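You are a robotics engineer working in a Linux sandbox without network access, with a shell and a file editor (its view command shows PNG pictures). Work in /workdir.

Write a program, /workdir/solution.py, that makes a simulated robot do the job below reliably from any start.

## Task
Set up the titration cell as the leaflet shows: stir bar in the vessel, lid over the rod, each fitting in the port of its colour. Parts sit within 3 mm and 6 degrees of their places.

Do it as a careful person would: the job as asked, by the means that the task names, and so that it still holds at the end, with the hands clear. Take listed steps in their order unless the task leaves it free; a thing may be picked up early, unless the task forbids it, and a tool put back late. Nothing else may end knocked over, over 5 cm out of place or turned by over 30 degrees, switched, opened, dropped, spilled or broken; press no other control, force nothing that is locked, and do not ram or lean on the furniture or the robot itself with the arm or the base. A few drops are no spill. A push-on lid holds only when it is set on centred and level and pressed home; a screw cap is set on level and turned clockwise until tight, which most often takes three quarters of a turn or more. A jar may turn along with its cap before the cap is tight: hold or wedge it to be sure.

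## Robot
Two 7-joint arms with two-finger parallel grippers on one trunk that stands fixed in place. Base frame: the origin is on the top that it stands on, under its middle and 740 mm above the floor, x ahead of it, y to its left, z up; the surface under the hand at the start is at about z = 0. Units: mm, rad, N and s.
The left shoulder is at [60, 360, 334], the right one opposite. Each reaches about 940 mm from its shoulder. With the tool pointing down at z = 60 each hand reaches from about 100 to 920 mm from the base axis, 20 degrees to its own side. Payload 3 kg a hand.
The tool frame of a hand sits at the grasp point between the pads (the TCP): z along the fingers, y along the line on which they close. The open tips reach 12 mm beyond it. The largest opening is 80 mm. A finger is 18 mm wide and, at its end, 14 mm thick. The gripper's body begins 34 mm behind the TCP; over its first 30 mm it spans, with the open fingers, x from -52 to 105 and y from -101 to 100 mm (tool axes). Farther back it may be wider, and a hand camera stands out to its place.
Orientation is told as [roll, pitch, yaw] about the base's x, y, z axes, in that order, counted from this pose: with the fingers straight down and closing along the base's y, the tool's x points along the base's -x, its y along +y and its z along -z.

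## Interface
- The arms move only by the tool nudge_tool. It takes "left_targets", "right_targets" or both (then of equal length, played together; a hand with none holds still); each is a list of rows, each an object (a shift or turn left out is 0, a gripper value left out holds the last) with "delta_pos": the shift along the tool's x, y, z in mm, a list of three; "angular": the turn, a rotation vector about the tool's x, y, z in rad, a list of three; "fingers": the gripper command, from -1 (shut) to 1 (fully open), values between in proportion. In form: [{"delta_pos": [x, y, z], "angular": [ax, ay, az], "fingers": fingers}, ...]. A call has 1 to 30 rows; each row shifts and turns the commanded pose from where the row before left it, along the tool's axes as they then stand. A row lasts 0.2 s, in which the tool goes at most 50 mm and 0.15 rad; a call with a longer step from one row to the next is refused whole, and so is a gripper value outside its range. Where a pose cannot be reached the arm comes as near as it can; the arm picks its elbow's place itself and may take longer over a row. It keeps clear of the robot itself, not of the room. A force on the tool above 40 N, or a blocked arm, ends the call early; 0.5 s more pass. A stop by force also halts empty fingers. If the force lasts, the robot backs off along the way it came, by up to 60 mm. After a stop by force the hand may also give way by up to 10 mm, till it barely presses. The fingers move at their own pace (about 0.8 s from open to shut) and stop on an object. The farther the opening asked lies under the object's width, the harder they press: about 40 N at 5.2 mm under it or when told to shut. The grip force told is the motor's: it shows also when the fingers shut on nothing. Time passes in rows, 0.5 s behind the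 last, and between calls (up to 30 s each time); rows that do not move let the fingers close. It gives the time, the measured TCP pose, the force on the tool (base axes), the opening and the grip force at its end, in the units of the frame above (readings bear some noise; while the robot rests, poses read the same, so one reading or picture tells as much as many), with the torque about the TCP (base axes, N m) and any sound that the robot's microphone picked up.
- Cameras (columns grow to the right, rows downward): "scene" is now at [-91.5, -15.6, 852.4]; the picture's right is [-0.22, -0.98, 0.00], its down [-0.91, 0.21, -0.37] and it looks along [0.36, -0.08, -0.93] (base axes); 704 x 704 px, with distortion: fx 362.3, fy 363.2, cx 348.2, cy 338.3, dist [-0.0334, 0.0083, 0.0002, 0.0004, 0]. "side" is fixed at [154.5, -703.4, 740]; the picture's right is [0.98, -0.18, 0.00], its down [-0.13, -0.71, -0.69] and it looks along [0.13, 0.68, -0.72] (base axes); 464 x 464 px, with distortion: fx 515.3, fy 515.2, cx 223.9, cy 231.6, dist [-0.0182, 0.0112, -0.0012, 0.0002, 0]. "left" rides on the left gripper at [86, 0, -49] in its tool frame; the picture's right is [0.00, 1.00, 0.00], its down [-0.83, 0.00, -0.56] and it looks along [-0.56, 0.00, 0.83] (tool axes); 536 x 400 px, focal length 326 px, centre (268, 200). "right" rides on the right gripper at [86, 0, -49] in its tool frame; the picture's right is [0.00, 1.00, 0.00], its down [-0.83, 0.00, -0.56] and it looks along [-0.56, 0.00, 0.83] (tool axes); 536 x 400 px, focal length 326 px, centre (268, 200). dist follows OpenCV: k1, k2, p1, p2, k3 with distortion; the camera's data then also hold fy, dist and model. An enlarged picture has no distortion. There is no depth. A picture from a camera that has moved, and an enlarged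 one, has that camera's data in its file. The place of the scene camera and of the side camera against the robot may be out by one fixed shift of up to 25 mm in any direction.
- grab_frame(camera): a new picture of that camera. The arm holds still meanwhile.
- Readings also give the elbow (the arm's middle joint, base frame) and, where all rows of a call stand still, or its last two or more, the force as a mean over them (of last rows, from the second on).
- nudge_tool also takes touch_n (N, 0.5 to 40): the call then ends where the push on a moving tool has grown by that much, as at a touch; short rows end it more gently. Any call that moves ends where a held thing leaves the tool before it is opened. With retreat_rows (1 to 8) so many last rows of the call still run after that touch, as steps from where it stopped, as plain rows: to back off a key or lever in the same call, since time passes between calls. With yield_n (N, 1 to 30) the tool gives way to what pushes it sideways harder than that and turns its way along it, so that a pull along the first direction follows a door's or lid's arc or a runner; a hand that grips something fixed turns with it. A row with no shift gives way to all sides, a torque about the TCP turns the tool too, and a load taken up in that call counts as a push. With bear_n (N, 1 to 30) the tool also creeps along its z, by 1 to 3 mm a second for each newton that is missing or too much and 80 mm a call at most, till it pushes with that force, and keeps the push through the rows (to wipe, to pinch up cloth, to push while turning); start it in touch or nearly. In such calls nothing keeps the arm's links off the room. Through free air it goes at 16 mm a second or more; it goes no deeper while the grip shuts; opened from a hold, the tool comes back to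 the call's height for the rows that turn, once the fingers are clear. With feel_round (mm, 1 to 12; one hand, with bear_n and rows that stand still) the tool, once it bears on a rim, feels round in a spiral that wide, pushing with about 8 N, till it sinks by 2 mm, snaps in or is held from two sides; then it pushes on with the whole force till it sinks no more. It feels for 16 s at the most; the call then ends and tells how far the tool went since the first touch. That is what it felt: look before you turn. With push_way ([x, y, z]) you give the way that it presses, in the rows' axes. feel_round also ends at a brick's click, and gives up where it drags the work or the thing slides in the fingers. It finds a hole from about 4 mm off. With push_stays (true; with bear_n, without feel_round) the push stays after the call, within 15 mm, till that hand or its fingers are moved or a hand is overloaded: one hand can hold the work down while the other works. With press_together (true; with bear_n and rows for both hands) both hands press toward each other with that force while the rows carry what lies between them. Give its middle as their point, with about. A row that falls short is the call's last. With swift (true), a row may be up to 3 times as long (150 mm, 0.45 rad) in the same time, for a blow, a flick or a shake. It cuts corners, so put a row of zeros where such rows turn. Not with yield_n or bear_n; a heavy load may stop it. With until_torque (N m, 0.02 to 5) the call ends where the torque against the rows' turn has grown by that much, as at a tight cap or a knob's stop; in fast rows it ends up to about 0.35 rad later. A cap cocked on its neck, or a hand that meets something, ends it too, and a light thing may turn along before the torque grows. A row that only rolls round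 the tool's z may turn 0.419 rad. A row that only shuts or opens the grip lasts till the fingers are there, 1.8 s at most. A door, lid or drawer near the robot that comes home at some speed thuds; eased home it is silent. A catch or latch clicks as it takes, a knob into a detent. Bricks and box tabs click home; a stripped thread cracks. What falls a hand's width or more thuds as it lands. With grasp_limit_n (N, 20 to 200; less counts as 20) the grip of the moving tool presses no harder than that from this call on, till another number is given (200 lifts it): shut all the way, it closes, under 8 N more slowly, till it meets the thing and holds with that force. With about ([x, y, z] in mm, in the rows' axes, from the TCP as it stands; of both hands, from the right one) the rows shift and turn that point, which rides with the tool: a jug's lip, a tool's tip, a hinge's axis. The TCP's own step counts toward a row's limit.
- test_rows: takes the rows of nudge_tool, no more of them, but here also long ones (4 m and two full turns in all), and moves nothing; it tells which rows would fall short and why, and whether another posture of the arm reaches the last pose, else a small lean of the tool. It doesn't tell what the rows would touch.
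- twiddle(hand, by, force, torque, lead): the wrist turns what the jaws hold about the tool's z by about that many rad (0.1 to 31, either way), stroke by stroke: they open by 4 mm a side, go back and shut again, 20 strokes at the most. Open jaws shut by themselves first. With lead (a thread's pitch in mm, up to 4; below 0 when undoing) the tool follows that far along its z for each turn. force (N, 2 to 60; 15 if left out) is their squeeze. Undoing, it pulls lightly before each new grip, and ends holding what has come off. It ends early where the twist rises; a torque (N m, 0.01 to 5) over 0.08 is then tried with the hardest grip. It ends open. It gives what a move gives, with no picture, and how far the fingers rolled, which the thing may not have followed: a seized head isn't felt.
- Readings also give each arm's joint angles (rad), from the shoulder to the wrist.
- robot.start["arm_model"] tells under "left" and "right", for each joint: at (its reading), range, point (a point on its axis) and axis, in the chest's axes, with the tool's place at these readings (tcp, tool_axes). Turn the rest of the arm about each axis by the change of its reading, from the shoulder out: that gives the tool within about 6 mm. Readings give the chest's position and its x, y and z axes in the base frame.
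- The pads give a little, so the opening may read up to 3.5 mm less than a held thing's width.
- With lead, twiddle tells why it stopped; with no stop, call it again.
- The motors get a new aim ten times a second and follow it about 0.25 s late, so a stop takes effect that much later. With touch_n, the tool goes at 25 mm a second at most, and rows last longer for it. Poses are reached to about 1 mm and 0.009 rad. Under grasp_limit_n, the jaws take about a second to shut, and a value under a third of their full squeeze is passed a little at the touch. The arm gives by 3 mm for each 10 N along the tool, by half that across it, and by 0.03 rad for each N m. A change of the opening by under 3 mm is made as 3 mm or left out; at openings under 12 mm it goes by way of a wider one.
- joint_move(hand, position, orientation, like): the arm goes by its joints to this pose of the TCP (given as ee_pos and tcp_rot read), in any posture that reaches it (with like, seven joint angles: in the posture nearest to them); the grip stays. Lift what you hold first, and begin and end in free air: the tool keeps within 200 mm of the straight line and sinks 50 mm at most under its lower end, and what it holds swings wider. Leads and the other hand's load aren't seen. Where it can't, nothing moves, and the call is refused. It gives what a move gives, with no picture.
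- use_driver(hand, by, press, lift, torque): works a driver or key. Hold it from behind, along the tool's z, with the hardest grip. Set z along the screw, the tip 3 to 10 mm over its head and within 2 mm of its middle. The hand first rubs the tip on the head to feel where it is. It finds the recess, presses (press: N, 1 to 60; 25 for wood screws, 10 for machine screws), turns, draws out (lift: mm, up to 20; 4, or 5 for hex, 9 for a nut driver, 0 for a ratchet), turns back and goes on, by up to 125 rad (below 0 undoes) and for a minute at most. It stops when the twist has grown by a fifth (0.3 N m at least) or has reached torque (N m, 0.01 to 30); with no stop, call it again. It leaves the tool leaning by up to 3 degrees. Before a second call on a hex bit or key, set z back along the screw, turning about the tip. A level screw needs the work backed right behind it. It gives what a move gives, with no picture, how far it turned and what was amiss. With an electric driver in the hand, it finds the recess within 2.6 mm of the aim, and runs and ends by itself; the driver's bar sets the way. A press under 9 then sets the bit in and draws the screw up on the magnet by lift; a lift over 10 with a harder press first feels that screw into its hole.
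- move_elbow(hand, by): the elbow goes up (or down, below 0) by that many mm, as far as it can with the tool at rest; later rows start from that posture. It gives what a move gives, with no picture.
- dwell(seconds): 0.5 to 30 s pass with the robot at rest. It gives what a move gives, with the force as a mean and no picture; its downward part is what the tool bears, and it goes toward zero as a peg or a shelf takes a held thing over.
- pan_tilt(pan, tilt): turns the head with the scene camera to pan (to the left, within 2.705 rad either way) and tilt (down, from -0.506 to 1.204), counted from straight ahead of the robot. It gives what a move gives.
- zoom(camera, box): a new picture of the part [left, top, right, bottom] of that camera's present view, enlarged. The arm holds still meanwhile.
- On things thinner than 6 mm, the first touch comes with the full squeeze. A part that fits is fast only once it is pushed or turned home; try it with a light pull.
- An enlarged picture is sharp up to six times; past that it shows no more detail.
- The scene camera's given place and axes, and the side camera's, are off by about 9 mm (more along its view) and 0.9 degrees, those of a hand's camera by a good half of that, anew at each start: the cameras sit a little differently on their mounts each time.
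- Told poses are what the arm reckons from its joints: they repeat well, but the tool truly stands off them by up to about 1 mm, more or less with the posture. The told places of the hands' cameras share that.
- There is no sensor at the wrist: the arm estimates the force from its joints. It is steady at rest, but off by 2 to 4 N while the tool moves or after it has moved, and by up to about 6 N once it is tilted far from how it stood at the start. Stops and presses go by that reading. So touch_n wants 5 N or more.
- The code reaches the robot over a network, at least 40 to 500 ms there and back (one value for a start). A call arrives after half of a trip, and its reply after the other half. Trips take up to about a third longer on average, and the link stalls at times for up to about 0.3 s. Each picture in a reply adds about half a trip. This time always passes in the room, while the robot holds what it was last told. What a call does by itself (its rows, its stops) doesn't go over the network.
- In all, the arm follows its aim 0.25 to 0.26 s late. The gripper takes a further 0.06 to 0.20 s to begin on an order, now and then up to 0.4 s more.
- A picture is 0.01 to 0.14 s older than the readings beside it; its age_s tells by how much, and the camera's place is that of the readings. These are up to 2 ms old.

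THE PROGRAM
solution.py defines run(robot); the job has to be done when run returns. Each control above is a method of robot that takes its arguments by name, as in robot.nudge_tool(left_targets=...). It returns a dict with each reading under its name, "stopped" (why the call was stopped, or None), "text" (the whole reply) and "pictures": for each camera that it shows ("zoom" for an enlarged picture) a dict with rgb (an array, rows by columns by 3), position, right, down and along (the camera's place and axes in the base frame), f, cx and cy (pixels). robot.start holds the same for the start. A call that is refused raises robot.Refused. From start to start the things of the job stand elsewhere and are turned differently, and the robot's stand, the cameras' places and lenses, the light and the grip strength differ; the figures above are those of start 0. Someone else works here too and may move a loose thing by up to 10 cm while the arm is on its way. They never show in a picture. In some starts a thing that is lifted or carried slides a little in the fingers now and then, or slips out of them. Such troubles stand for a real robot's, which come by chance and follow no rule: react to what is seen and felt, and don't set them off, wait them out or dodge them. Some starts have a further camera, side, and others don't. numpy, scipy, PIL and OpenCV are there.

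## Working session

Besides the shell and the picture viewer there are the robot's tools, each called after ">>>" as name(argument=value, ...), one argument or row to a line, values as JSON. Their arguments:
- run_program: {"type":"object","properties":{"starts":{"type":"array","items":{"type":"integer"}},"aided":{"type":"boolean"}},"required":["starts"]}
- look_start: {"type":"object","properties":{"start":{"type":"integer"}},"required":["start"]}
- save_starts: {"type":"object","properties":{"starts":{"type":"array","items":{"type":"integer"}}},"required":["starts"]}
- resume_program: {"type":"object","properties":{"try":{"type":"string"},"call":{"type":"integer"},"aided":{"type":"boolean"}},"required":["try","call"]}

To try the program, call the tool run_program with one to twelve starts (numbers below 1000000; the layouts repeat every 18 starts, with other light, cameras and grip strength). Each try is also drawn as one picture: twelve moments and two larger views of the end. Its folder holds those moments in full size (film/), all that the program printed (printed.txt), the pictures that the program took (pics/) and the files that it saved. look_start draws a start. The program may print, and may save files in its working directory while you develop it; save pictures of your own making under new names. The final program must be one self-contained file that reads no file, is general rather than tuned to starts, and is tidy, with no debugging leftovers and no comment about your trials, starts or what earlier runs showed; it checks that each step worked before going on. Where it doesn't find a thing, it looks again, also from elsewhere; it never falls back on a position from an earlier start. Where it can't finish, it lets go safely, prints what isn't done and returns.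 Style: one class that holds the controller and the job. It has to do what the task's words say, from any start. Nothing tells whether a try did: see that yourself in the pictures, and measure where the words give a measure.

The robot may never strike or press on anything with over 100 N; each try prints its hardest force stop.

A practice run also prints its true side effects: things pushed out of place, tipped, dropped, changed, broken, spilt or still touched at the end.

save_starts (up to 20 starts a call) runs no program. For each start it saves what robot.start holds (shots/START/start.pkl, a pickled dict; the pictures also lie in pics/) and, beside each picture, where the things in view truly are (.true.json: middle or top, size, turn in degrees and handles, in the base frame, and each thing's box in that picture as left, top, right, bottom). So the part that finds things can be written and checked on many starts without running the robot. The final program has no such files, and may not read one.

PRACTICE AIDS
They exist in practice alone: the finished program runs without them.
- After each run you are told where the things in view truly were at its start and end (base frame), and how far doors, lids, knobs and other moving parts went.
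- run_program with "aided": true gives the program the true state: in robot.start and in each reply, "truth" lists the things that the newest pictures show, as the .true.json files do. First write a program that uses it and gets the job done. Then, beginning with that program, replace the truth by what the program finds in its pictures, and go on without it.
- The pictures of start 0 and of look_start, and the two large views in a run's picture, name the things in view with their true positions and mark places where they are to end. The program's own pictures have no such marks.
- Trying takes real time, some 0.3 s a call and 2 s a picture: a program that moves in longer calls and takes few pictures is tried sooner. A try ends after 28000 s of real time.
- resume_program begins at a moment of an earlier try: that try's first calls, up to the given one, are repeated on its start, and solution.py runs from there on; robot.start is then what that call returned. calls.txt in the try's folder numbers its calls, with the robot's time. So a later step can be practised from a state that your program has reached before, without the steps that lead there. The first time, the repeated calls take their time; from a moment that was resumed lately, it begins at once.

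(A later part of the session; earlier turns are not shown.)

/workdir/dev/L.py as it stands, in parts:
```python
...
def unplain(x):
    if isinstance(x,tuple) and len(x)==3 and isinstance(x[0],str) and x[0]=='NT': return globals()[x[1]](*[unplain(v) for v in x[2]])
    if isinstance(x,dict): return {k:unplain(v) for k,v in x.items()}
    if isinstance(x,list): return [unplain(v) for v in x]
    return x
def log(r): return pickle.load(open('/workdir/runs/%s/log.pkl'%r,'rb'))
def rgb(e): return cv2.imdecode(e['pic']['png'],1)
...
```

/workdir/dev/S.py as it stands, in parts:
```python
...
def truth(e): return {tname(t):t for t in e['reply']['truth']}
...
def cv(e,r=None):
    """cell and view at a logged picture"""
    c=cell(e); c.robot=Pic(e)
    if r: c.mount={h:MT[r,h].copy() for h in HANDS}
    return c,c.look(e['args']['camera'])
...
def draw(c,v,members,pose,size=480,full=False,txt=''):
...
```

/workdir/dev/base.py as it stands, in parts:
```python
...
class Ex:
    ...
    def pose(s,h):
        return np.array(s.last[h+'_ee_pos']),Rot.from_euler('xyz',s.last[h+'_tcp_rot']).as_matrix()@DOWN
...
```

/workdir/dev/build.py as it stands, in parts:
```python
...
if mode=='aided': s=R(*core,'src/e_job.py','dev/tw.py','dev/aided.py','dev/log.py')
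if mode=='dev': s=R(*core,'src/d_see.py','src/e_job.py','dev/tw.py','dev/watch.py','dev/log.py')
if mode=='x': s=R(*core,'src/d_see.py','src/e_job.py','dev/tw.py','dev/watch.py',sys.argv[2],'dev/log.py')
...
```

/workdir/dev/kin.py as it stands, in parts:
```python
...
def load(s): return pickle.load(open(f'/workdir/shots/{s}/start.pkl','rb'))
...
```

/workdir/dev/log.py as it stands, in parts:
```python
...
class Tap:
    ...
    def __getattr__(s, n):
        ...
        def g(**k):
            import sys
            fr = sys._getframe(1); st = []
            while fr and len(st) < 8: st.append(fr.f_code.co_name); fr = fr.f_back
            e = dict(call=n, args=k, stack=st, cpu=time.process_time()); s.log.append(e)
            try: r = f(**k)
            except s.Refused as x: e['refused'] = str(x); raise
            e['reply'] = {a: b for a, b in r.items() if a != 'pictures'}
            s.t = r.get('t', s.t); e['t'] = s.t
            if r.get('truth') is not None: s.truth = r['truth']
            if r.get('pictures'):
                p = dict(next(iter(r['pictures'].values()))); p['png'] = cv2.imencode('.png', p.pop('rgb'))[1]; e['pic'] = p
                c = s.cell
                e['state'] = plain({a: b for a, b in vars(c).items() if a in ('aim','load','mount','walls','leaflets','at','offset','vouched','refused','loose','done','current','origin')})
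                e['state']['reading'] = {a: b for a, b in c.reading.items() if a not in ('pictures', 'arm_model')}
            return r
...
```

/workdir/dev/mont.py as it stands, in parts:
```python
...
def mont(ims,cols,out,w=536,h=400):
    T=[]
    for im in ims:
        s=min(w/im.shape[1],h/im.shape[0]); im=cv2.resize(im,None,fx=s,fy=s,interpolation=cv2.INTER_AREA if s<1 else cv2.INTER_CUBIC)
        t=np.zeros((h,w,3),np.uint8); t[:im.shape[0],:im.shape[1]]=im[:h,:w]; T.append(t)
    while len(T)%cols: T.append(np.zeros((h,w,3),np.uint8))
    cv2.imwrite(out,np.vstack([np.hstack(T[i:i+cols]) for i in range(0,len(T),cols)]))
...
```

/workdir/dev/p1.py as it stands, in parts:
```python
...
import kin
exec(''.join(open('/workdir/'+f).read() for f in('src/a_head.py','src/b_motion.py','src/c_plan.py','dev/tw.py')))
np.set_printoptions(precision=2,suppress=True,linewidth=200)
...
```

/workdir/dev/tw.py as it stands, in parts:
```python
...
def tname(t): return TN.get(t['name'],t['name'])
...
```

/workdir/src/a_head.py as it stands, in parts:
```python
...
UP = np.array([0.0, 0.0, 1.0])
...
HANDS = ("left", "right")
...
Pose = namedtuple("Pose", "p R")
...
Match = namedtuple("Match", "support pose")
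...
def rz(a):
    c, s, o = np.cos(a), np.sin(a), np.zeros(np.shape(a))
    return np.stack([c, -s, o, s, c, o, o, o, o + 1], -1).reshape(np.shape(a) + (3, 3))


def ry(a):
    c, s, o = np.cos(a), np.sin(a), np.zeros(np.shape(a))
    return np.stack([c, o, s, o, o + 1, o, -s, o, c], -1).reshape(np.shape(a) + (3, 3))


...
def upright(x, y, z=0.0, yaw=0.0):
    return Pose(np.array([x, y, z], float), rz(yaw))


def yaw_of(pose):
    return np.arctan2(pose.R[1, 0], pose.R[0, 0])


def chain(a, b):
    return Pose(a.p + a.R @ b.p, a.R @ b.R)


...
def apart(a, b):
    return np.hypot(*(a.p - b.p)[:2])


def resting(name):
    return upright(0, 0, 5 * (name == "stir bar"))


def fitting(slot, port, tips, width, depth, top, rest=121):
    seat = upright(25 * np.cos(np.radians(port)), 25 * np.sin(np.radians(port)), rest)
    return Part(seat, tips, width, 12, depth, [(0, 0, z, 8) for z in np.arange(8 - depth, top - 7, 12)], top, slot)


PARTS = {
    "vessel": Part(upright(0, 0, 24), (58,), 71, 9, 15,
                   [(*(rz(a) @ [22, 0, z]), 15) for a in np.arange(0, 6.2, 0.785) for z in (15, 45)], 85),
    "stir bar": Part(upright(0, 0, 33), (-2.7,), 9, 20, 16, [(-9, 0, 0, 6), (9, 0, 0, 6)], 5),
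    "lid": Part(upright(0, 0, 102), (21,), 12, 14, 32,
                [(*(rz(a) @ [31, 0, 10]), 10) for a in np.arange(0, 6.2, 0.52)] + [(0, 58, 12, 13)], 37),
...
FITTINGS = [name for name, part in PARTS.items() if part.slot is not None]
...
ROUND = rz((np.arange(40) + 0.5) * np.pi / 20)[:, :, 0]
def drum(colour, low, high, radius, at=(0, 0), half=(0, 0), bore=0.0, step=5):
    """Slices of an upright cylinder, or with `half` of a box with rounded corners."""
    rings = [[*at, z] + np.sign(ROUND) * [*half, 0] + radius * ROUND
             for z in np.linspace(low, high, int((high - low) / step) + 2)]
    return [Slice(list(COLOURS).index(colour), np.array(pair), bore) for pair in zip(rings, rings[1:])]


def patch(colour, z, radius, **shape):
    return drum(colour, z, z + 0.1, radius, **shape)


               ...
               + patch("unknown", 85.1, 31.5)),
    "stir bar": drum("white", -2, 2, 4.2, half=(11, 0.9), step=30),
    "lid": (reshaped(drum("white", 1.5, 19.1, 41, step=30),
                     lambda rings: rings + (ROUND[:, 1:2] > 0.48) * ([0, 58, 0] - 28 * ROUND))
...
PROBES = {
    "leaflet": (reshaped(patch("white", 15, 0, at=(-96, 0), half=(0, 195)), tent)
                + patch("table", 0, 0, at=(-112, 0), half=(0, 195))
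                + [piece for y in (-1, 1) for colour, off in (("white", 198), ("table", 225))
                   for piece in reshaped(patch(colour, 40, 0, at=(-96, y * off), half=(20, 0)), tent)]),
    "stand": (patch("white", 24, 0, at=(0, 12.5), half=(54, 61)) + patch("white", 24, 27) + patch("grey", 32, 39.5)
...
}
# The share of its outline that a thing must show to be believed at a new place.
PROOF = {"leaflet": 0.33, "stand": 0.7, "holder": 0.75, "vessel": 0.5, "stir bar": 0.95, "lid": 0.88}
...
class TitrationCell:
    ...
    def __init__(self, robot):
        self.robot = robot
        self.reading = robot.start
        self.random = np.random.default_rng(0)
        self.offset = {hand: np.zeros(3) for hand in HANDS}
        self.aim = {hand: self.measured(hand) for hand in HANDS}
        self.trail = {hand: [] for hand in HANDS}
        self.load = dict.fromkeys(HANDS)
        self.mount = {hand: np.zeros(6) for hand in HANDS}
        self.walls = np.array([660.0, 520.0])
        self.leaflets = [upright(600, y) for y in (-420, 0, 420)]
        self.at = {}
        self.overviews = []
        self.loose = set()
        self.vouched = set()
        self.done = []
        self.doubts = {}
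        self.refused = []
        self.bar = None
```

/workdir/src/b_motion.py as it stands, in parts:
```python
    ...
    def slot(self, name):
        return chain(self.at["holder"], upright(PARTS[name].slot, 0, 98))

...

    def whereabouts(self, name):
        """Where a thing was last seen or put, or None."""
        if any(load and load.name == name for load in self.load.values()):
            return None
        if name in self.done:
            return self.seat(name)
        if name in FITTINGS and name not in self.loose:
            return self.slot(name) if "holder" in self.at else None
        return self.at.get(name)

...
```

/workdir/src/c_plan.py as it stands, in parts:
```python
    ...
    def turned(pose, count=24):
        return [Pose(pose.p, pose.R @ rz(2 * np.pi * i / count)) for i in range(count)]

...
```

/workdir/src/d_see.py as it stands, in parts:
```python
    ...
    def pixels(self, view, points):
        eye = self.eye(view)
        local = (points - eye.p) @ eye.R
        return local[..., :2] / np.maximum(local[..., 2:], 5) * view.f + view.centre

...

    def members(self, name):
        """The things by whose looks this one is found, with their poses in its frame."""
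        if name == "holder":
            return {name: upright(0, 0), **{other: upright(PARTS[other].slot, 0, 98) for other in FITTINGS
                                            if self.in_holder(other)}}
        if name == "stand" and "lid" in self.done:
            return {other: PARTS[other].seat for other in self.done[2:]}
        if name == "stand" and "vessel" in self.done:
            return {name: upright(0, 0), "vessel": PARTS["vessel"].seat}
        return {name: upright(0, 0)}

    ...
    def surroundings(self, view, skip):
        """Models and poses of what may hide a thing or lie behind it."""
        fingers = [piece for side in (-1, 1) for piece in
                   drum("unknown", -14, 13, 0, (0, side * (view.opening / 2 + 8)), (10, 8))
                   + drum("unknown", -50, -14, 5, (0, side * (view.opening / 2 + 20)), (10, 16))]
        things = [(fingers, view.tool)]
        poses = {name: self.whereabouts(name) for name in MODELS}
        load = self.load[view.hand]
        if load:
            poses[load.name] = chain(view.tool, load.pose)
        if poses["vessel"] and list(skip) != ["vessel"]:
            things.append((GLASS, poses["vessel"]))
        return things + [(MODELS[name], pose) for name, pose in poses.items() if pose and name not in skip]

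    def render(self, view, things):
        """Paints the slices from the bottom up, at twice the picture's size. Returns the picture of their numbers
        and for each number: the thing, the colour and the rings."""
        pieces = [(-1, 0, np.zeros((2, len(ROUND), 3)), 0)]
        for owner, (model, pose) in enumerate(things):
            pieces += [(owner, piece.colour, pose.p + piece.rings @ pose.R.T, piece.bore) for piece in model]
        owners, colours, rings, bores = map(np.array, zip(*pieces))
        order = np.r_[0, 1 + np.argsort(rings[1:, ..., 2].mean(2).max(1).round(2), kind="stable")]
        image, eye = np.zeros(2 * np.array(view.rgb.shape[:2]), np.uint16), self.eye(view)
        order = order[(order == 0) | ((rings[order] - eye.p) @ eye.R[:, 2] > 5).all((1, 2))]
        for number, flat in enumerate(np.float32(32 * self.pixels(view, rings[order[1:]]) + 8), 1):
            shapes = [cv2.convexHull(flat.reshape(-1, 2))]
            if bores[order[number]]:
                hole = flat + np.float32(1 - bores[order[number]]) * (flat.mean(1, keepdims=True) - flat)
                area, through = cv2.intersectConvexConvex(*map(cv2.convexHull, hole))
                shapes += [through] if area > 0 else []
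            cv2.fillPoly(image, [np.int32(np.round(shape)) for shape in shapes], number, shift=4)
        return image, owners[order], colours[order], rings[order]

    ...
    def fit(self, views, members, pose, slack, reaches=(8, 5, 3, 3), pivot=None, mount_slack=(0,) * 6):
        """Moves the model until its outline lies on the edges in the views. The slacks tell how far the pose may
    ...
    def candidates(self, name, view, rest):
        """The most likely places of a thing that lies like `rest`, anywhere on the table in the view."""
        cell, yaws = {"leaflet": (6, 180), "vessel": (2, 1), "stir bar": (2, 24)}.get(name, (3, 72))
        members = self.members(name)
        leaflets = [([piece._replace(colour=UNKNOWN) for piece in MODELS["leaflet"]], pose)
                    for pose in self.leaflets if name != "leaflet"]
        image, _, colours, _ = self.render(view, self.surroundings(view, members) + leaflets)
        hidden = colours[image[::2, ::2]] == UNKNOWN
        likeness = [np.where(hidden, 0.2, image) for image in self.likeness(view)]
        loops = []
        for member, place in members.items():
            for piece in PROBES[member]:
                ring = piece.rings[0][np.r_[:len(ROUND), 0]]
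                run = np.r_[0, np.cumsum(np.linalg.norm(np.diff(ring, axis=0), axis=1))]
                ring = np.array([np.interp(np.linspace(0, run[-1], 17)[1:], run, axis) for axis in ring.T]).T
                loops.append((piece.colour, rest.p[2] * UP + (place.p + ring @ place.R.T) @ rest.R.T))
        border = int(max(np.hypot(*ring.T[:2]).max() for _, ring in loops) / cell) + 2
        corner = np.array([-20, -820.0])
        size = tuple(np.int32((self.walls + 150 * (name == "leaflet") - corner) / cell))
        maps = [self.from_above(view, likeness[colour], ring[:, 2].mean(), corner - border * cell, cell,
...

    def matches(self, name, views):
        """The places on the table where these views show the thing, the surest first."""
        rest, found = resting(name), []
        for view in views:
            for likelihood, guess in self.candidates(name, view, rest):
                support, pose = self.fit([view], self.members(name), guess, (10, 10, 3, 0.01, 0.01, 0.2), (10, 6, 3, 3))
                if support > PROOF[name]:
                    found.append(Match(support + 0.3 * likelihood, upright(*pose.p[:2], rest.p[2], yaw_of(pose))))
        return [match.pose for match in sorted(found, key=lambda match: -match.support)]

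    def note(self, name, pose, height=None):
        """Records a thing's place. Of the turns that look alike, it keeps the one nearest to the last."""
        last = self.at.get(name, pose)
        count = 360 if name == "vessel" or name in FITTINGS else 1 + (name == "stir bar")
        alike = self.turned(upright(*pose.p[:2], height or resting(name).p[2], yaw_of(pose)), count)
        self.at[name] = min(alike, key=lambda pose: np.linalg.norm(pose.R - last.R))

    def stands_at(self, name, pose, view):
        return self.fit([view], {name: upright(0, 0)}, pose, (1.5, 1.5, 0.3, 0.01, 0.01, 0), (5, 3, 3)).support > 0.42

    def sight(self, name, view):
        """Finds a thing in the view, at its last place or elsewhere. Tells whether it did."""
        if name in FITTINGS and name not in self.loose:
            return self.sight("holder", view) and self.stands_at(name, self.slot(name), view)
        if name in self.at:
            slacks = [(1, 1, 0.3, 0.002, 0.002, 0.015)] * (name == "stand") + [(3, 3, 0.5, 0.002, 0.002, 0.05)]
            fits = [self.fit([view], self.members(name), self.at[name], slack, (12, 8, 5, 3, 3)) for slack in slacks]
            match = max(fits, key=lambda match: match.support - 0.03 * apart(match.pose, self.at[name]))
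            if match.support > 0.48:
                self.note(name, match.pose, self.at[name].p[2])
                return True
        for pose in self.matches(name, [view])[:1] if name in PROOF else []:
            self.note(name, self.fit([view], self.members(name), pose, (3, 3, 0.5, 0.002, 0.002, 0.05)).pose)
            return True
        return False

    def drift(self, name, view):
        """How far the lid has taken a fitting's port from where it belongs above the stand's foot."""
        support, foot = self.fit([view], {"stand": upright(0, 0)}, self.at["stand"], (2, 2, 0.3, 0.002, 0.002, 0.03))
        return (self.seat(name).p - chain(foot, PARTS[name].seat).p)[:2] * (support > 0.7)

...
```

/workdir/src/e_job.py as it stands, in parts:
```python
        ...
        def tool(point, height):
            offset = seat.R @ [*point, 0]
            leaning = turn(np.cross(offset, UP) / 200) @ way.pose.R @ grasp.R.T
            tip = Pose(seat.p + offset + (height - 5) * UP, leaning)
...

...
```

```bash
cd /workdir/dev; export OMP_NUM_THREADS=1; cat > aa2.py <<'E'
from S import *
# views in take of fittings that were handled before: true tilt, fitted lean
out=[]
for d in sorted(glob.glob('/workdir/runs/02[0-5]*')):
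    if not os.path.exists(d+'/log.pkl'): continue
    r=os.path.basename(d); L=log(r); handled=set()
    for i,e in enumerate(L):
        if 'pic' not in e: continue
        st=unplain(e['state']); held=[l.name for l in st['load'].values() if l]
        handled|=set(held)
        nxt=[n for n in PARTS if n not in st['done']]
        if e['stack'][1:3]==['close_in','take'] and nxt and nxt[0] in FITTINGS and nxt[0] in handled and nxt[0] not in st['loose']:
            t=truth(e).get(nxt[0])
            if t and t.get('tilt',0)<30: out.append((r,i,nxt[0],t,e))
pickle.dump(out,open('aa2.pkl','wb'))
for r,i,n,t,e in out: print(r,i,n,t.get('tilt'),t['foot_top_z'])
E
python3 aa2.py
```

```text
020_start54 265 temperature probe 0 [19.0, 147.0]
020_start54 267 temperature probe 0 [19.0, 147.0]
020_start57 237 temperature probe 0 [19.0, 147.0]
020_start57 239 temperature probe 0 [19.0, 147.0]
020_start58 430 temperature probe 5 [19.0, 148.0]
020_start58 432 temperature probe 5 [19.0, 148.0]
020_start59 234 temperature probe 0 [19.0, 147.0]
020_start59 236 temperature probe 0 [19.0, 147.0]
020_start60 232 temperature probe 1 [19.0, 148.0]
020_start60 234 temperature probe 1 [19.0, 148.0]
020_start61 310 sleeve 2 [85.0, 110.0]
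020_start61 312 sleeve 2 [85.0, 110.0]
020_start64 198 sleeve 0 [86.0, 110.0]
020_start64 200 sleeve 0 [86.0, 110.0]
020_start64 245 sleeve 0 [86.0, 110.0]
020_start64 247 sleeve 0 [86.0, 110.0]
020_start64 292 sleeve 0 [86.0, 110.0]
020_start64 294 sleeve 0 [86.0, 110.0]
021_start71 272 temperature probe 1 [19.0, 147.0]
021_start71 274 temperature probe 1 [19.0, 147.0]
022_start82 290 temperature probe 3 [19.0, 148.0]
022_start82 292 temperature probe 3 [19.0, 148.0]
023_start107 235 temperature probe 1 [19.0, 148.0]
023_start107 237 temperature probe 1 [19.0, 148.0]
023_start107 244 temperature probe 5 [19.0, 148.0]
023_start107 246 temperature probe 5 [19.0, 148.0]
024_start110 244 temperature probe 0 [19.0, 147.0]
024_start110 246 temperature probe 0 [19.0, 147.0]
024_start113 229 temperature probe 0 [19.0, 147.0]
024_start113 231 temperature probe 0 [19.0, 147.0]
024_start120 372 temperature probe 0 [19.0, 147.0]
024_start120 374 temperature probe 0 [19.0, 147.0]
025_start126 246 temperature probe 5 [19.0, 148.0]
025_start126 255 temperature probe 5 [19.0, 148.0]
025_start126 264 temperature probe 5 [19.0, 148.0]
025_start126 266 temperature probe 5 [19.0, 148.0]
025_start129 252 temperature probe 0 [19.0, 147.0]
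025_start129 254 temperature probe 0 [19.0, 147.0]
025_start137 256 temperature probe 0 [19.0, 147.0]
025_start137 258 temperature probe 0 [19.0, 147.0]
025_start137 305 dosing tip 5 [19.0, 144.0]
025_start137 307 dosing tip 5 [19.0, 144.0]
025_start137 315 dosing tip 5 [19.0, 144.0]
025_start137 317 dosing tip 5 [19.0, 144.0]
```

```bash
cd /workdir/dev; export OMP_NUM_THREADS=1; cat > aa3.py <<'E'
from S import *
out=pickle.load(open('aa2.pkl','rb')); ims=[]
for r,i,n,t,e in out:
    if n=='sleeve': continue
    c,v=cv(e); ok=c.sight('holder',v); s=c.slot(n)
    a=c.fit([v],{n:upright(0,0)},s,(1.5,1.5,.3,.01,.01,0),(5,3,3))
    b=c.fit([v],{n:upright(0,0)},s,(.7,.7,.5,.06,.06,0),(12,8,5,3,3))
    ax=b.pose.R[:,2]; mid=chain(b.pose,upright(0,0,(PARTS[n].top-PARTS[n].depth)/2)).p
    print(r[:3],r[9:],i,n[:4],'true',t['tilt'],'%.2f %.2f'%(a.support,b.support),'lean',np.degrees(ax@v.tool.R)[:2].round(1),'%.1f'%np.degrees(np.arccos(ax[2])),'shift',((b.pose.p-s.p)@v.tool.R).round(1),'mid err',((mid-t['centre'])@v.tool.R).round(1))
    if t['tilt']>=3: ims.append(draw(c,v,{n:upright(0,0)},b.pose,260,txt='%s %d'%(r[9:],i)))
mont(ims[:12],6,'/workdir/v/a.png',260,260)
E
python3 aa3.py
```

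```text
020 54 265 temp true 0 1.00 1.00 lean [-0.3 -0.2] 0.4 shift [0.2 0.1 0.1] mid err [ 0.5  0.  -0.4]
020 54 267 temp true 0 1.00 0.98 lean [-0.3 -0.2] 0.5 shift [ 0.2 -0.   0.1] mid err [ 1.3 -0.  -0.4]
020 57 237 temp true 0 0.98 0.98 lean [-0.2  0.4] 0.4 shift [0. 0. 0.] mid err [ 0.1 -0.4 -0.5]
020 57 239 temp true 0 1.00 1.00 lean [-0.5  0.6] 0.8 shift [-0.1 -0.2  0.1] mid err [ 0.2 -0.6 -0.4]
020 58 430 temp true 5 0.76 0.93 lean [ 1.5 -2.2] 2.7 shift [0.1 0.  0. ] mid err [ 2.2 -0.8 -0.5]
020 58 432 temp true 5 0.83 0.98 lean [ 2.7 -2.1] 3.4 shift [ 0.1  0.1 -0. ] mid err [ 1.7 -0.8 -0.6]
020 59 234 temp true 0 1.00 1.00 lean [-0.5  0.3] 0.8 shift [ 0.1 -0.2  0. ] mid err [-0.3  0.2 -0.5]
020 59 236 temp true 0 1.00 1.00 lean [0.  0.2] 0.2 shift [-0.1 -0.2 -0. ] mid err [-0.2  0.3 -0.5]
020 60 232 temp true 1 0.98 1.00 lean [-1.   0.1] 1.1 shift [-0.   0.1  0. ] mid err [ 0.7 -1.4 -0.5]
020 60 234 temp true 1 0.98 1.00 lean [-0.4  0.1] 0.4 shift [-0.1 -0.1  0.1] mid err [ 0.6 -1.  -0.4]
021 71 272 temp true 1 1.00 1.00 lean [-1.5 -0.3] 1.7 shift [ 0.1  0.  -0. ] mid err [-0.2 -0.2 -0.5]
021 71 274 temp true 1 1.00 1.00 lean [-1.2 -0. ] 1.1 shift [ 0.3  0.1 -0. ] mid err [ 0.5 -0.4 -0.5]
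022 82 290 temp true 3 0.81 1.00 lean [13.6 -2.8] 2.7 shift [0.2 0.1 0. ] mid err [ 1.3 -0.7 -0.2]
022 82 292 temp true 3 0.93 1.00 lean [14.3 -2.8] 2.7 shift [ 0.1  0.2 -0. ] mid err [ 0.9 -1.  -0.4]
023 107 235 temp true 1 1.00 1.00 lean [-1.5 -0.3] 1.2 shift [ 0.1  0.1 -0. ] mid err [ 0.9  0.5 -0.5]
023 107 237 temp true 1 1.00 1.00 lean [-0.5 -0.2] 0.4 shift [ 0.2  0.2 -0. ] mid err [ 0.6  0.2 -0.5]
023 107 244 temp true 5 0.49 1.00 lean [-1.6 -4.5] 4.6 shift [ 0.1  0.4 -0. ] mid err [ 0.3  0.2 -0.6]
023 107 246 temp true 5 0.53 0.95 lean [-0.9 -4.5] 4.6 shift [ 0.3  0.6 -0. ] mid err [ 0.5  0.4 -0.6]
024 110 244 temp true 0 1.00 1.00 lean [-0.8 -0.2] 1.0 shift [ 0.1  0.1 -0. ] mid err [-0.   0.9 -0.5]
024 110 246 temp true 0 1.00 1.00 lean [-0.2  0.2] 0.3 shift [ 0.   0.  -0.1] mid err [-0.1  1.1 -0.6]
024 113 229 temp true 0 0.98 1.00 lean [-1.4  0.2] 1.4 shift [ 0.1 -0.1  0. ] mid err [-0.2 -0.5 -0.5]
024 113 231 temp true 0 0.97 0.99 lean [-1.2 -0.1] 1.2 shift [-0.1  0.1  0.1] mid err [-0.4 -0.4 -0.5]
024 120 372 temp true 0 1.00 1.00 lean [-0.6  0.2] 0.7 shift [ 0.2 -0.1  0. ] mid err [ 1.  -0.1 -0.5]
024 120 374 temp true 0 1.00 0.99 lean [-0.3  0.4] 0.4 shift [-0.3 -0.3 -0. ] mid err [ 0.8  0.  -0.5]
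025 126 246 temp true 5 0.36 0.98 lean [-0.5 -4.7] 4.9 shift [-0.2  0.3 -0.1] mid err [-0.8  0.6 -0.6]
025 126 255 temp true 5 0.39 1.00 lean [-1.2  5.1] 5.2 shift [-0.  -0.1 -0. ] mid err [ 1.1 -0.3 -0.6]
025 126 264 temp true 5 0.82 1.00 lean [3.1 1.2] 3.3 shift [ 0.  -0.2  0. ] mid err [ 1.  -0.4 -0.5]
025 126 266 temp true 5 0.87 1.00 lean [3.6 1.3] 3.8 shift [-0.  -0.2 -0. ] mid err [-0.1 -0.9 -0.6]
025 129 252 temp true 0 1.00 0.98 lean [-0.8  0.2] 0.7 shift [0.1 0.  0. ] mid err [ 0.2 -0.  -0.5]
025 129 254 temp true 0 1.00 1.00 lean [-0.3  0.3] 0.5 shift [-0.2 -0.1  0. ] mid err [-0.   0.1 -0.5]
025 137 256 temp true 0 1.00 1.00 lean [-0.6  0.1] 0.8 shift [-0.1 -0.2 -0. ] mid err [ 0.3 -0.  -0.5]
025 137 258 temp true 0 1.00 1.00 lean [-0.8  0. ] 0.8 shift [-0.1 -0.  -0.1] mid err [ 0.6 -0.2 -0.6]
025 137 305 dosi true 5 0.45 0.78 lean [ 2.5 -4.5] 5.1 shift [ 0.2  0.2 -0.1] mid err [ 0.   0.4 -0.6]
025 137 307 dosi true 5 0.34 0.77 lean [ 3.3 -4.6] 5.6 shift [ 0.3  0.2 -0.1] mid err [-0.3 -0.1 -0.7]
025 137 315 dosi true 5 0.52 0.81 lean [ 2.4 -4. ] 4.4 shift [-0.1  0.3 -0.1] mid err [ 1.3  0.2 -0.6]
025 137 317 dosi true 5 0.63 0.73 lean [ 2.6 -4.4] 4.8 shift [-0.1  0.5 -0.2] mid err [ 1.5  0.4 -0.7]
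```

View /workdir/v/a.png

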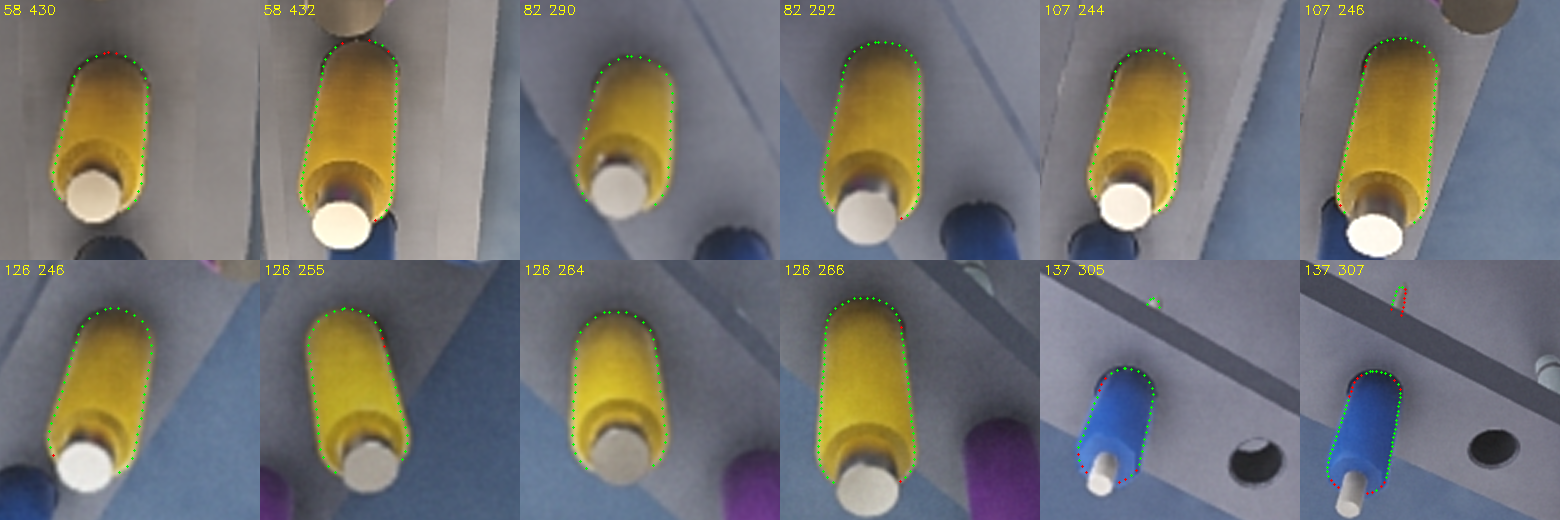

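```bash
cd /workdir; python3 - <<'E'
import re
def sub(f,a,b,n=1):
    s=open('src/'+f).read(); assert s.count(a)>=1,(f,a); assert n!=1 or s.count(a)==1,(f,a,s.count(a)); open('src/'+f,'w').write(s.replace(a,b))
sub('a_head.py','''def resting(name):
    return upright(0, 0, 5 * (name == "stir bar"))
''','''def resting(name):
    return upright(0, 0, 5 * (name == "stir bar"))


def lies(pose):
    return abs(pose.R[2, 2]) < 0.6


def levelled(pose):
    """The pose of a round part that lies on its side, rolled so that its y axis is level and its x axis down."""
    x, y, z = pose.R[:, 2]
    return Pose(pose.p, rz(np.arctan2(y, x)) @ ry(np.arccos(z)))
''')
sub('a_head.py','''    "stir bar": drum("white", -2, 2, 4.2, half=(11, 0.9), step=30),
''','''    "wall": drum("dark", 0, 72.5, 36, step=15),
    "stir bar": drum("white", -2, 2, 4.2, half=(11, 0.9), step=30),
''')
sub('a_head.py','''# The share of its outline''','''# The same for parts that lie on their side.
FALLEN_PROBES = {
    "vessel": [piece for x, y in 34 * ROUND[2::5, :2] for piece in patch("white", 79, 1, at=(x, y))],
    "wall": patch("grey", 20, 0, half=(0, 25)) + patch("grey", 50, 0, half=(0, 25)),
    **{name: PROBES[name][:1 if name == "sleeve" else 2] + patch("white", -7, 2) for name in FITTINGS},
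}
# The share of its outline''')
sub('d_see.py','''    def members(self, name):
        """The things by whose looks this one is found, with their poses in its frame."""
''','''    def members(self, name, pose):
        """The things by whose looks this one is found in that pose, with their poses in its frame."""
        if name == "vessel" and lies(pose):
            return {name: upright(0, 0), "wall": upright(0, 0)}
''')
sub('d_see.py','''if poses["vessel"] and list(skip) != ["vessel"]:''','''if poses["vessel"] and next(iter(skip)) != "vessel":''')
sub('d_see.py','''        """Paints the slices from the bottom up, at twice the picture's size. Returns the picture of their numbers
        and for each number: the thing, the colour and the rings."""
        pieces = [(-1, 0, np.zeros((2, len(ROUND), 3)), 0)]
        for owner, (model, pose) in enumerate(things):
            pieces += [(owner, piece.colour, pose.p + piece.rings @ pose.R.T, piece.bore) for piece in model]
        owners, colours, rings, bores = map(np.array, zip(*pieces))
        order = np.r_[0, 1 + np.argsort(rings[1:, ..., 2].mean(2).max(1).round(2), kind="stable")]
        image, eye = np.zeros(2 * np.array(view.rgb.shape[:2]), np.uint16), self.eye(view)
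''','''        """Paints the slices from the bottom up, those of a lying thing from its far end, at twice the picture's
        size. Returns the picture of their numbers and for each number: the thing, the colour and the rings."""
        image, eye = np.zeros(2 * np.array(view.rgb.shape[:2]), np.uint16), self.eye(view)
        pieces = [(-1, 0, np.zeros((2, len(ROUND), 3)), 0, -np.inf)]
        for owner, (model, pose) in enumerate(things):
            rings = pose.p + np.array([piece.rings for piece in model]) @ pose.R.T
            layers = rings[..., 2].mean(2).max(1).round(2)
            if lies(pose):
                layers = layers.max() + 5 - 0.01 * np.abs((rings.mean((1, 2)) - eye.p) @ pose.R[:, 2])
            pieces += [(owner, piece.colour, ring, piece.bore, layer)
                       for piece, ring, layer in zip(model, rings, layers)]
        owners, colours, rings, bores, layers = map(np.array, zip(*pieces))
        order = np.argsort(layers, kind="stable")
''')
sub('d_see.py','''        cell, yaws = {"leaflet": (6, 180), "vessel": (2, 1), "stir bar": (2, 24)}.get(name, (3, 72))
        members = self.members(name)
''','''        grids = {} if lies(rest) else {"leaflet": (6, 180), "vessel": (2, 1), "stir bar": (2, 24)}
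        (cell, yaws), members = grids.get(name, (3, 72)), self.members(name, rest)
''')
sub('d_see.py','for piece in PROBES[member]:','for piece in (FALLEN_PROBES if lies(rest) else PROBES)[member]:')
sub('d_see.py','''                support, pose = self.fit([view], self.members(name), guess, (10, 10, 3, 0.01, 0.01, 0.2), (10, 6, 3, 3))
''','''                support, pose = self.fit([view], name, guess, (10, 10, 3, 0.01, 0.01, 0.2), (10, 6, 3, 3))
''')
E
grep -n "self.fit(\|members(" src/*.py dev/S.py dev/watch.py
```

```text
src/d_see.py:26:    def members(self, name, pose):
src/d_see.py:177:        (cell, yaws), members = grids.get(name, (3, 72)), self.members(name, rest)
src/d_see.py:216:                support, pose = self.fit([view], name, guess, (10, 10, 3, 0.01, 0.01, 0.2), (10, 6, 3, 3))
src/d_see.py:229:        return self.fit([view], {name: upright(0, 0)}, pose, (1.5, 1.5, 0.3, 0.01, 0.01, 0), (5, 3, 3)).support > 0.42
src/d_see.py:237:            fits = [self.fit([view], self.members(name), self.at[name], slack, (12, 8, 5, 3, 3)) for slack in slacks]
src/d_see.py:243:            self.note(name, self.fit([view], self.members(name), pose, (3, 3, 0.5, 0.002, 0.002, 0.05)).pose)
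src/d_see.py:249:        support, foot = self.fit([view], {"stand": upright(0, 0)}, self.at["stand"], (2, 2, 0.3, 0.002, 0.002, 0.03))
src/d_see.py:282:                support, pose = self.fit([view], {name: upright(0, 0)}, chain(pivot, chain(held, upright(0, 0, -sunk))),
src/e_job.py:77:            support, pose = self.fit(views, self.members(name), self.at[name], (10, 10, 0.3, 0.001, 0.001, 0.1),
src/e_job.py:345:        support, pose = self.fit([view], {name: upright(0, 0)}, self.seat(name), slack, (12, 8, 5, 3, 3))
```

```bash
cd /workdir; cat > dev/ed.py <<'E'
def sub(f,a,b,n=1):
    p='/workdir/src/'+f; s=open(p).read(); assert s.count(a)>=1,(f,a); assert n!=1 or s.count(a)==1,(f,a,s.count(a)); open(p,'w').write(s.replace(a,b))
def between(f,a,b,new):
    p='/workdir/src/'+f; s=open(p).read(); i=s.index(a); j=s.index(b,i); open(p,'w').write(s[:i]+new+s[j:])
E
cd dev; python3 - <<'E'
from ed import *
between('d_see.py','    def matches(self','    def drift(self','''    def matches(self, name, views):
        """The places on the table where these views show the thing, the surest first."""
        rest, found = resting(name), []
        members = self.members(name, rest)
        for view in views:
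            for likelihood, guess in self.candidates(name, view, rest):
                support, pose = self.fit([view], members, guess, (10, 10, 3, 0.01, 0.01, 0.2), (10, 6, 3, 3))
                if support > PROOF[name]:
                    found.append(Match(support + 0.3 * likelihood, upright(*pose.p[:2], rest.p[2], yaw_of(pose))))
        return [match.pose for match in sorted(found, key=lambda match: -match.support)]

    def note(self, name, pose, height=None):
        """Records a thing's place. Of the turns that look alike, it keeps the one nearest to the last."""
        last = self.at.get(name, pose)
        count = 360 if name == "vessel" or name in FITTINGS else 1 + (name == "stir bar")
        alike = self.turned(upright(*pose.p[:2], height or resting(name).p[2], yaw_of(pose)), count)
        self.at[name] = levelled(pose) if lies(pose) else min(alike, key=lambda pose: np.linalg.norm(pose.R - last.R))

    def stands_in_slot(self, name, view):
        """Whether the view shows a fitting in the holder. One that has been handled may lean there."""
        sway, slot = 0.06 if name in self.handled else 0.005, self.slot(name)
        support, pose = self.fit([view], {name: upright(0, 0)}, slot, (1, 1, 0.3, sway, sway, 0), (12, 8, 5, 3, 3))
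        lean = slot.R.T @ pose.R
        self.lean[name] = Pose(0 * UP, lean if support > 0.6 and lean[2, 2] < np.cos(0.035) else np.eye(3))
        return support > 0.42

    def sight(self, name, view):
        """Finds a thing in the view, at its last place or elsewhere. Tells whether it did."""
        if name in FITTINGS and name not in self.loose:
            return self.sight("holder", view) and self.stands_in_slot(name, view)
        if name in self.at:
            last, members = self.at[name], self.members(name, self.at[name])
            slacks = [(1, 1, 0.3, 0.002, 0.002, 0.015)] * (name == "stand") + [(3, 3, 0.5, 0.002, 0.002, 0.05)]
            fits = [self.fit([view], members, last, slack, (12, 8, 5, 3, 3)) for slack in slacks]
            match = max(fits, key=lambda match: match.support - 0.03 * apart(match.pose, last))
            if match.support > 0.48:
                self.note(name, match.pose, last.p[2])
                return True
        for pose in self.matches(name, [view])[:1] if name in PROOF else []:
            self.note(name, self.fit([view], self.members(name, pose), pose, (3, 3, 0.5, 0.002, 0.002, 0.05)).pose)
            return True
        return False

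    def glimpse_fallen(self, name, view):
        """The likeliest place in the view of a part that lies on its side."""
        rest = Pose(PARTS[name].width / 2 * UP, ry(np.pi / 2))
        fits = [self.fit([view], self.members(name, rest), guess, (10, 10, 5, 0.05, 0.05, 0.2), (10, 6, 3, 3))
                for likelihood, guess in self.candidates(name, view, rest) if likelihood > 0.0]
        return max(fits, key=lambda match: match.support, default=Match(0, rest))

''')
sub('e_job.py','''            support, pose = self.fit(views, self.members(name), self.at[name], (10, 10, 0.3, 0.001, 0.001, 0.1),
                                     (24, 16, 10, 6, 3, 2), mount_slack=(6, 6, 8, 0.01, 0.01, 0.01))''','''            support, pose = self.fit(views, self.members(name, self.at[name]), self.at[name],
                                     (10, 10, 0.3, 0.001, 0.001, 0.1), (24, 16, 10, 6, 3, 2),
                                     mount_slack=(6, 6, 8, 0.01, 0.01, 0.01))''')
sub('a_head.py','''        self.loose = set()
''','''        self.lean = dict.fromkeys(FITTINGS, upright(0, 0))
        self.handled = set()
        self.loose = set()
''')
sub('a_head.py','''            return self.slot(name) if "holder" in self.at else None''','''            return chain(self.slot(name), self.lean[name]) if "holder" in self.at else None''') if False else None
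sub('b_motion.py' if 'def whereabouts' in open('/workdir/src/b_motion.py').read() else 'a_head.py','''            return self.slot(name) if "holder" in self.at else None''','''            return chain(self.slot(name), self.lean[name]) if "holder" in self.at else None''')
E
sed -i "s/'done','current','origin')/'done','lean','handled')/" log.py
cat > ab1.py <<'E'
from S import *
CASES=[('025_start134','vessel',63),('025_start137','dosing tip',326),('023_start94','drying tube',285),('023_start96','drying tube',285),('023_start99','drying tube',285),('021_start71','electrode',360)]
r,n,a=CASES[int(sys.argv[1])]; L=log(r); t=None; ims=[]
for e in L:
    for x in e.get('reply',{}).get('truth',None) or []:
        if tname(x)==n: t=x
print(r,n,t)
k=0
for i,e in enumerate(L):
    if i<a or 'pic' not in e: continue
    k+=1
    if k>int(sys.argv[2]): break
    c,v=cv(e); c.done=[d for d in c.done if d!=n]; c.load=dict.fromkeys(HANDS); c.loose.add(n); c.at.pop(n,None)
    p=c.pixels(v,np.array(t['centre'])); d=np.linalg.norm(c.eye(v).p-t['centre']); t0=time.time()
    rest=Pose(PARTS[n].width/2*UP,ry(np.pi/2)); C=c.candidates(n,v,rest)
    m=c.glimpse_fallen(n,v); P=PARTS[n]; mid=chain(m.pose,upright(0,0,42.5 if n=='vessel' else (P.top-P.depth)/2)).p; ax=m.pose.R[:,2]
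    inview=0<p[0]<536 and 0<p[1]<400
    print(i,'in' if inview else '--','d%.0f'%d,np.array([x.support for x in C]),'sup %.2f'%m.support,(mid-t['centre']).round(1),'yaw %.0f pitch %.0f'%(np.degrees(np.arctan2(ax[1],ax[0])),np.degrees(np.arcsin(ax[2]))),'%.1fs'%(time.time()-t0))
    if inview or m.support>.55: ims.append(draw(c,v,c.members(n,m.pose),m.pose,260,txt='%d %.2f'%(i,m.support)))
mont(ims[:12],6,'/workdir/v/a.png',260,260)
E
OMP_NUM_THREADS=1 python3 ab1.py 0 30
```

```text
025_start134 vessel {'name': 'titration vessel', 'centre': [122.0, 174.0, 36.0], 'size': [72.0, 72.0, 85.0], 'yaw': 16.0, 'tilt': 90, 'foot_top_z': [-13.0, 85.0]}
65 in d284 [0.84 0.83 0.83 0.83] sup 0.17 [ 252.3 -138.3    2.4] yaw 156 pitch 4 1.4s
67 in d321 [0.85 0.83 0.83 0.83] sup 0.18 [ 238.3 -103.3    4.1] yaw -143 pitch 1 1.3s
69 in d441 [0.87 0.86 0.86 0.85] sup 0.30 [-20.2 290.    0. ] yaw -15 pitch 0 1.3s
71 in d559 [0.85 0.8  0.8  0.8 ] sup 0.06 [ -25.  -419.2   -2. ] yaw -117 pitch -1 1.3s
74 -- d515 [0.83 0.83 0.83 0.82] sup 0.25 [ 246.6 -109.4   -1.9] yaw -100 pitch -0 1.3s
76 in d524 [0.87 0.85 0.83 0.83] sup 0.16 [-53.  212.4  -0.1] yaw 115 pitch 0 1.3s
79 -- d627 [0.86 0.82 0.82 0.82] sup 0.23 [ 226.8 -170.9   -1.6] yaw 62 pitch -0 1.3s
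82 -- d568 [0.86 0.85 0.85 0.84] sup 0.25 [362.5 484.1   2.4] yaw 178 pitch -1 1.2s
86 -- d293 [0.79 0.76 0.73 0.7 ] sup 0.23 [-137.6 -176.2    4.7] yaw 117 pitch -2 1.3s
89 in d346 [0.9  0.9  0.9  0.88] sup 0.15 [ 257.9 -110.6    4.7] yaw 83 pitch 1 1.3s
94 -- d308 [0.77 0.75 0.75 0.74] sup 0.10 [-29.5 205.7   0.9] yaw -64 pitch 0 1.3s
99 -- d485 [0.83 0.82 0.81 0.8 ] sup 0.06 [ -42.4 -540.3    2.1] yaw 16 pitch 1 1.3s
105 in d304 [0.84 0.82 0.81 0.81] sup 0.09 [ 244.5 -101.6   -3.3] yaw -172 pitch 3 1.3s
107 in d349 [0.82 0.81 0.8  0.8 ] sup 0.14 [ 242.8 -109.8   -1.4] yaw -176 pitch 0 1.4s
109 in d466 [0.86 0.86 0.86 0.85] sup 0.14 [ 207.5 -133.9    1.5] yaw 11 pitch 1 1.3s
111 in d587 [0.84 0.84 0.83 0.82] sup 0.09 [  -6.7 -537.3    0. ] yaw 130 pitch 0 1.4s
114 -- d515 [0.83 0.82 0.82 0.82] sup 0.30 [ 237.3 -116.     2.8] yaw -33 pitch 1 1.3s
116 in d524 [0.86 0.84 0.84 0.83] sup 0.11 [-28.4 229.2  -0.7] yaw 159 pitch -0 1.3s
119 -- d628 [0.87 0.83 0.82 0.82] sup 0.18 [ 223.3 -139.3    0.2] yaw 7 pitch -0 1.3s
122 -- d567 [0.85 0.85 0.84 0.83] sup 0.07 [212.1 501.3   1.9] yaw 86 pitch -0 1.3s
125 -- d293 [0.79 0.75 0.72 0.7 ] sup 0.16 [-127.1 -165.6   -1.7] yaw 105 pitch -0 1.4s
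127 in d347 [0.9  0.9  0.89 0.89] sup 0.28 [ 257.  -120.7   -8.4] yaw 62 pitch -0 1.3s
132 -- d309 [0.78 0.75 0.75 0.73] sup 0.07 [-27.6 204.    0.9] yaw -66 pitch 0 1.3s
137 -- d485 [0.83 0.83 0.81 0.8 ] sup 0.07 [ -43.3 -538.2    1.3] yaw 10 pitch 0 1.4s
143 in d309 [0.85 0.84 0.83 0.83] sup 0.04 [-11.  136.    0.9] yaw 164 pitch 0 1.3s
145 in d349 [0.89 0.88 0.87 0.86] sup 0.06 [ 229.5 -157.8    2.4] yaw 75 pitch 1 1.3s
147 in d471 [0.88 0.87 0.87 0.86] sup 0.14 [ 251.7 -133.2   -0.2] yaw 130 pitch 0 1.5s
149 -- d594 [0.86 0.86 0.85 0.85] sup 0.04 [ -23.6 -458.6   -0.1] yaw -136 pitch 0 1.6s
152 -- d515 [0.83 0.82 0.82 0.82] sup 0.25 [258.7 -92.6  -0.8] yaw -108 pitch -0 1.3s
155 in d524 [0.86 0.85 0.84 0.84] sup 0.16 [-43.9 218.5  -0.8] yaw 132 pitch -0 1.3s
```

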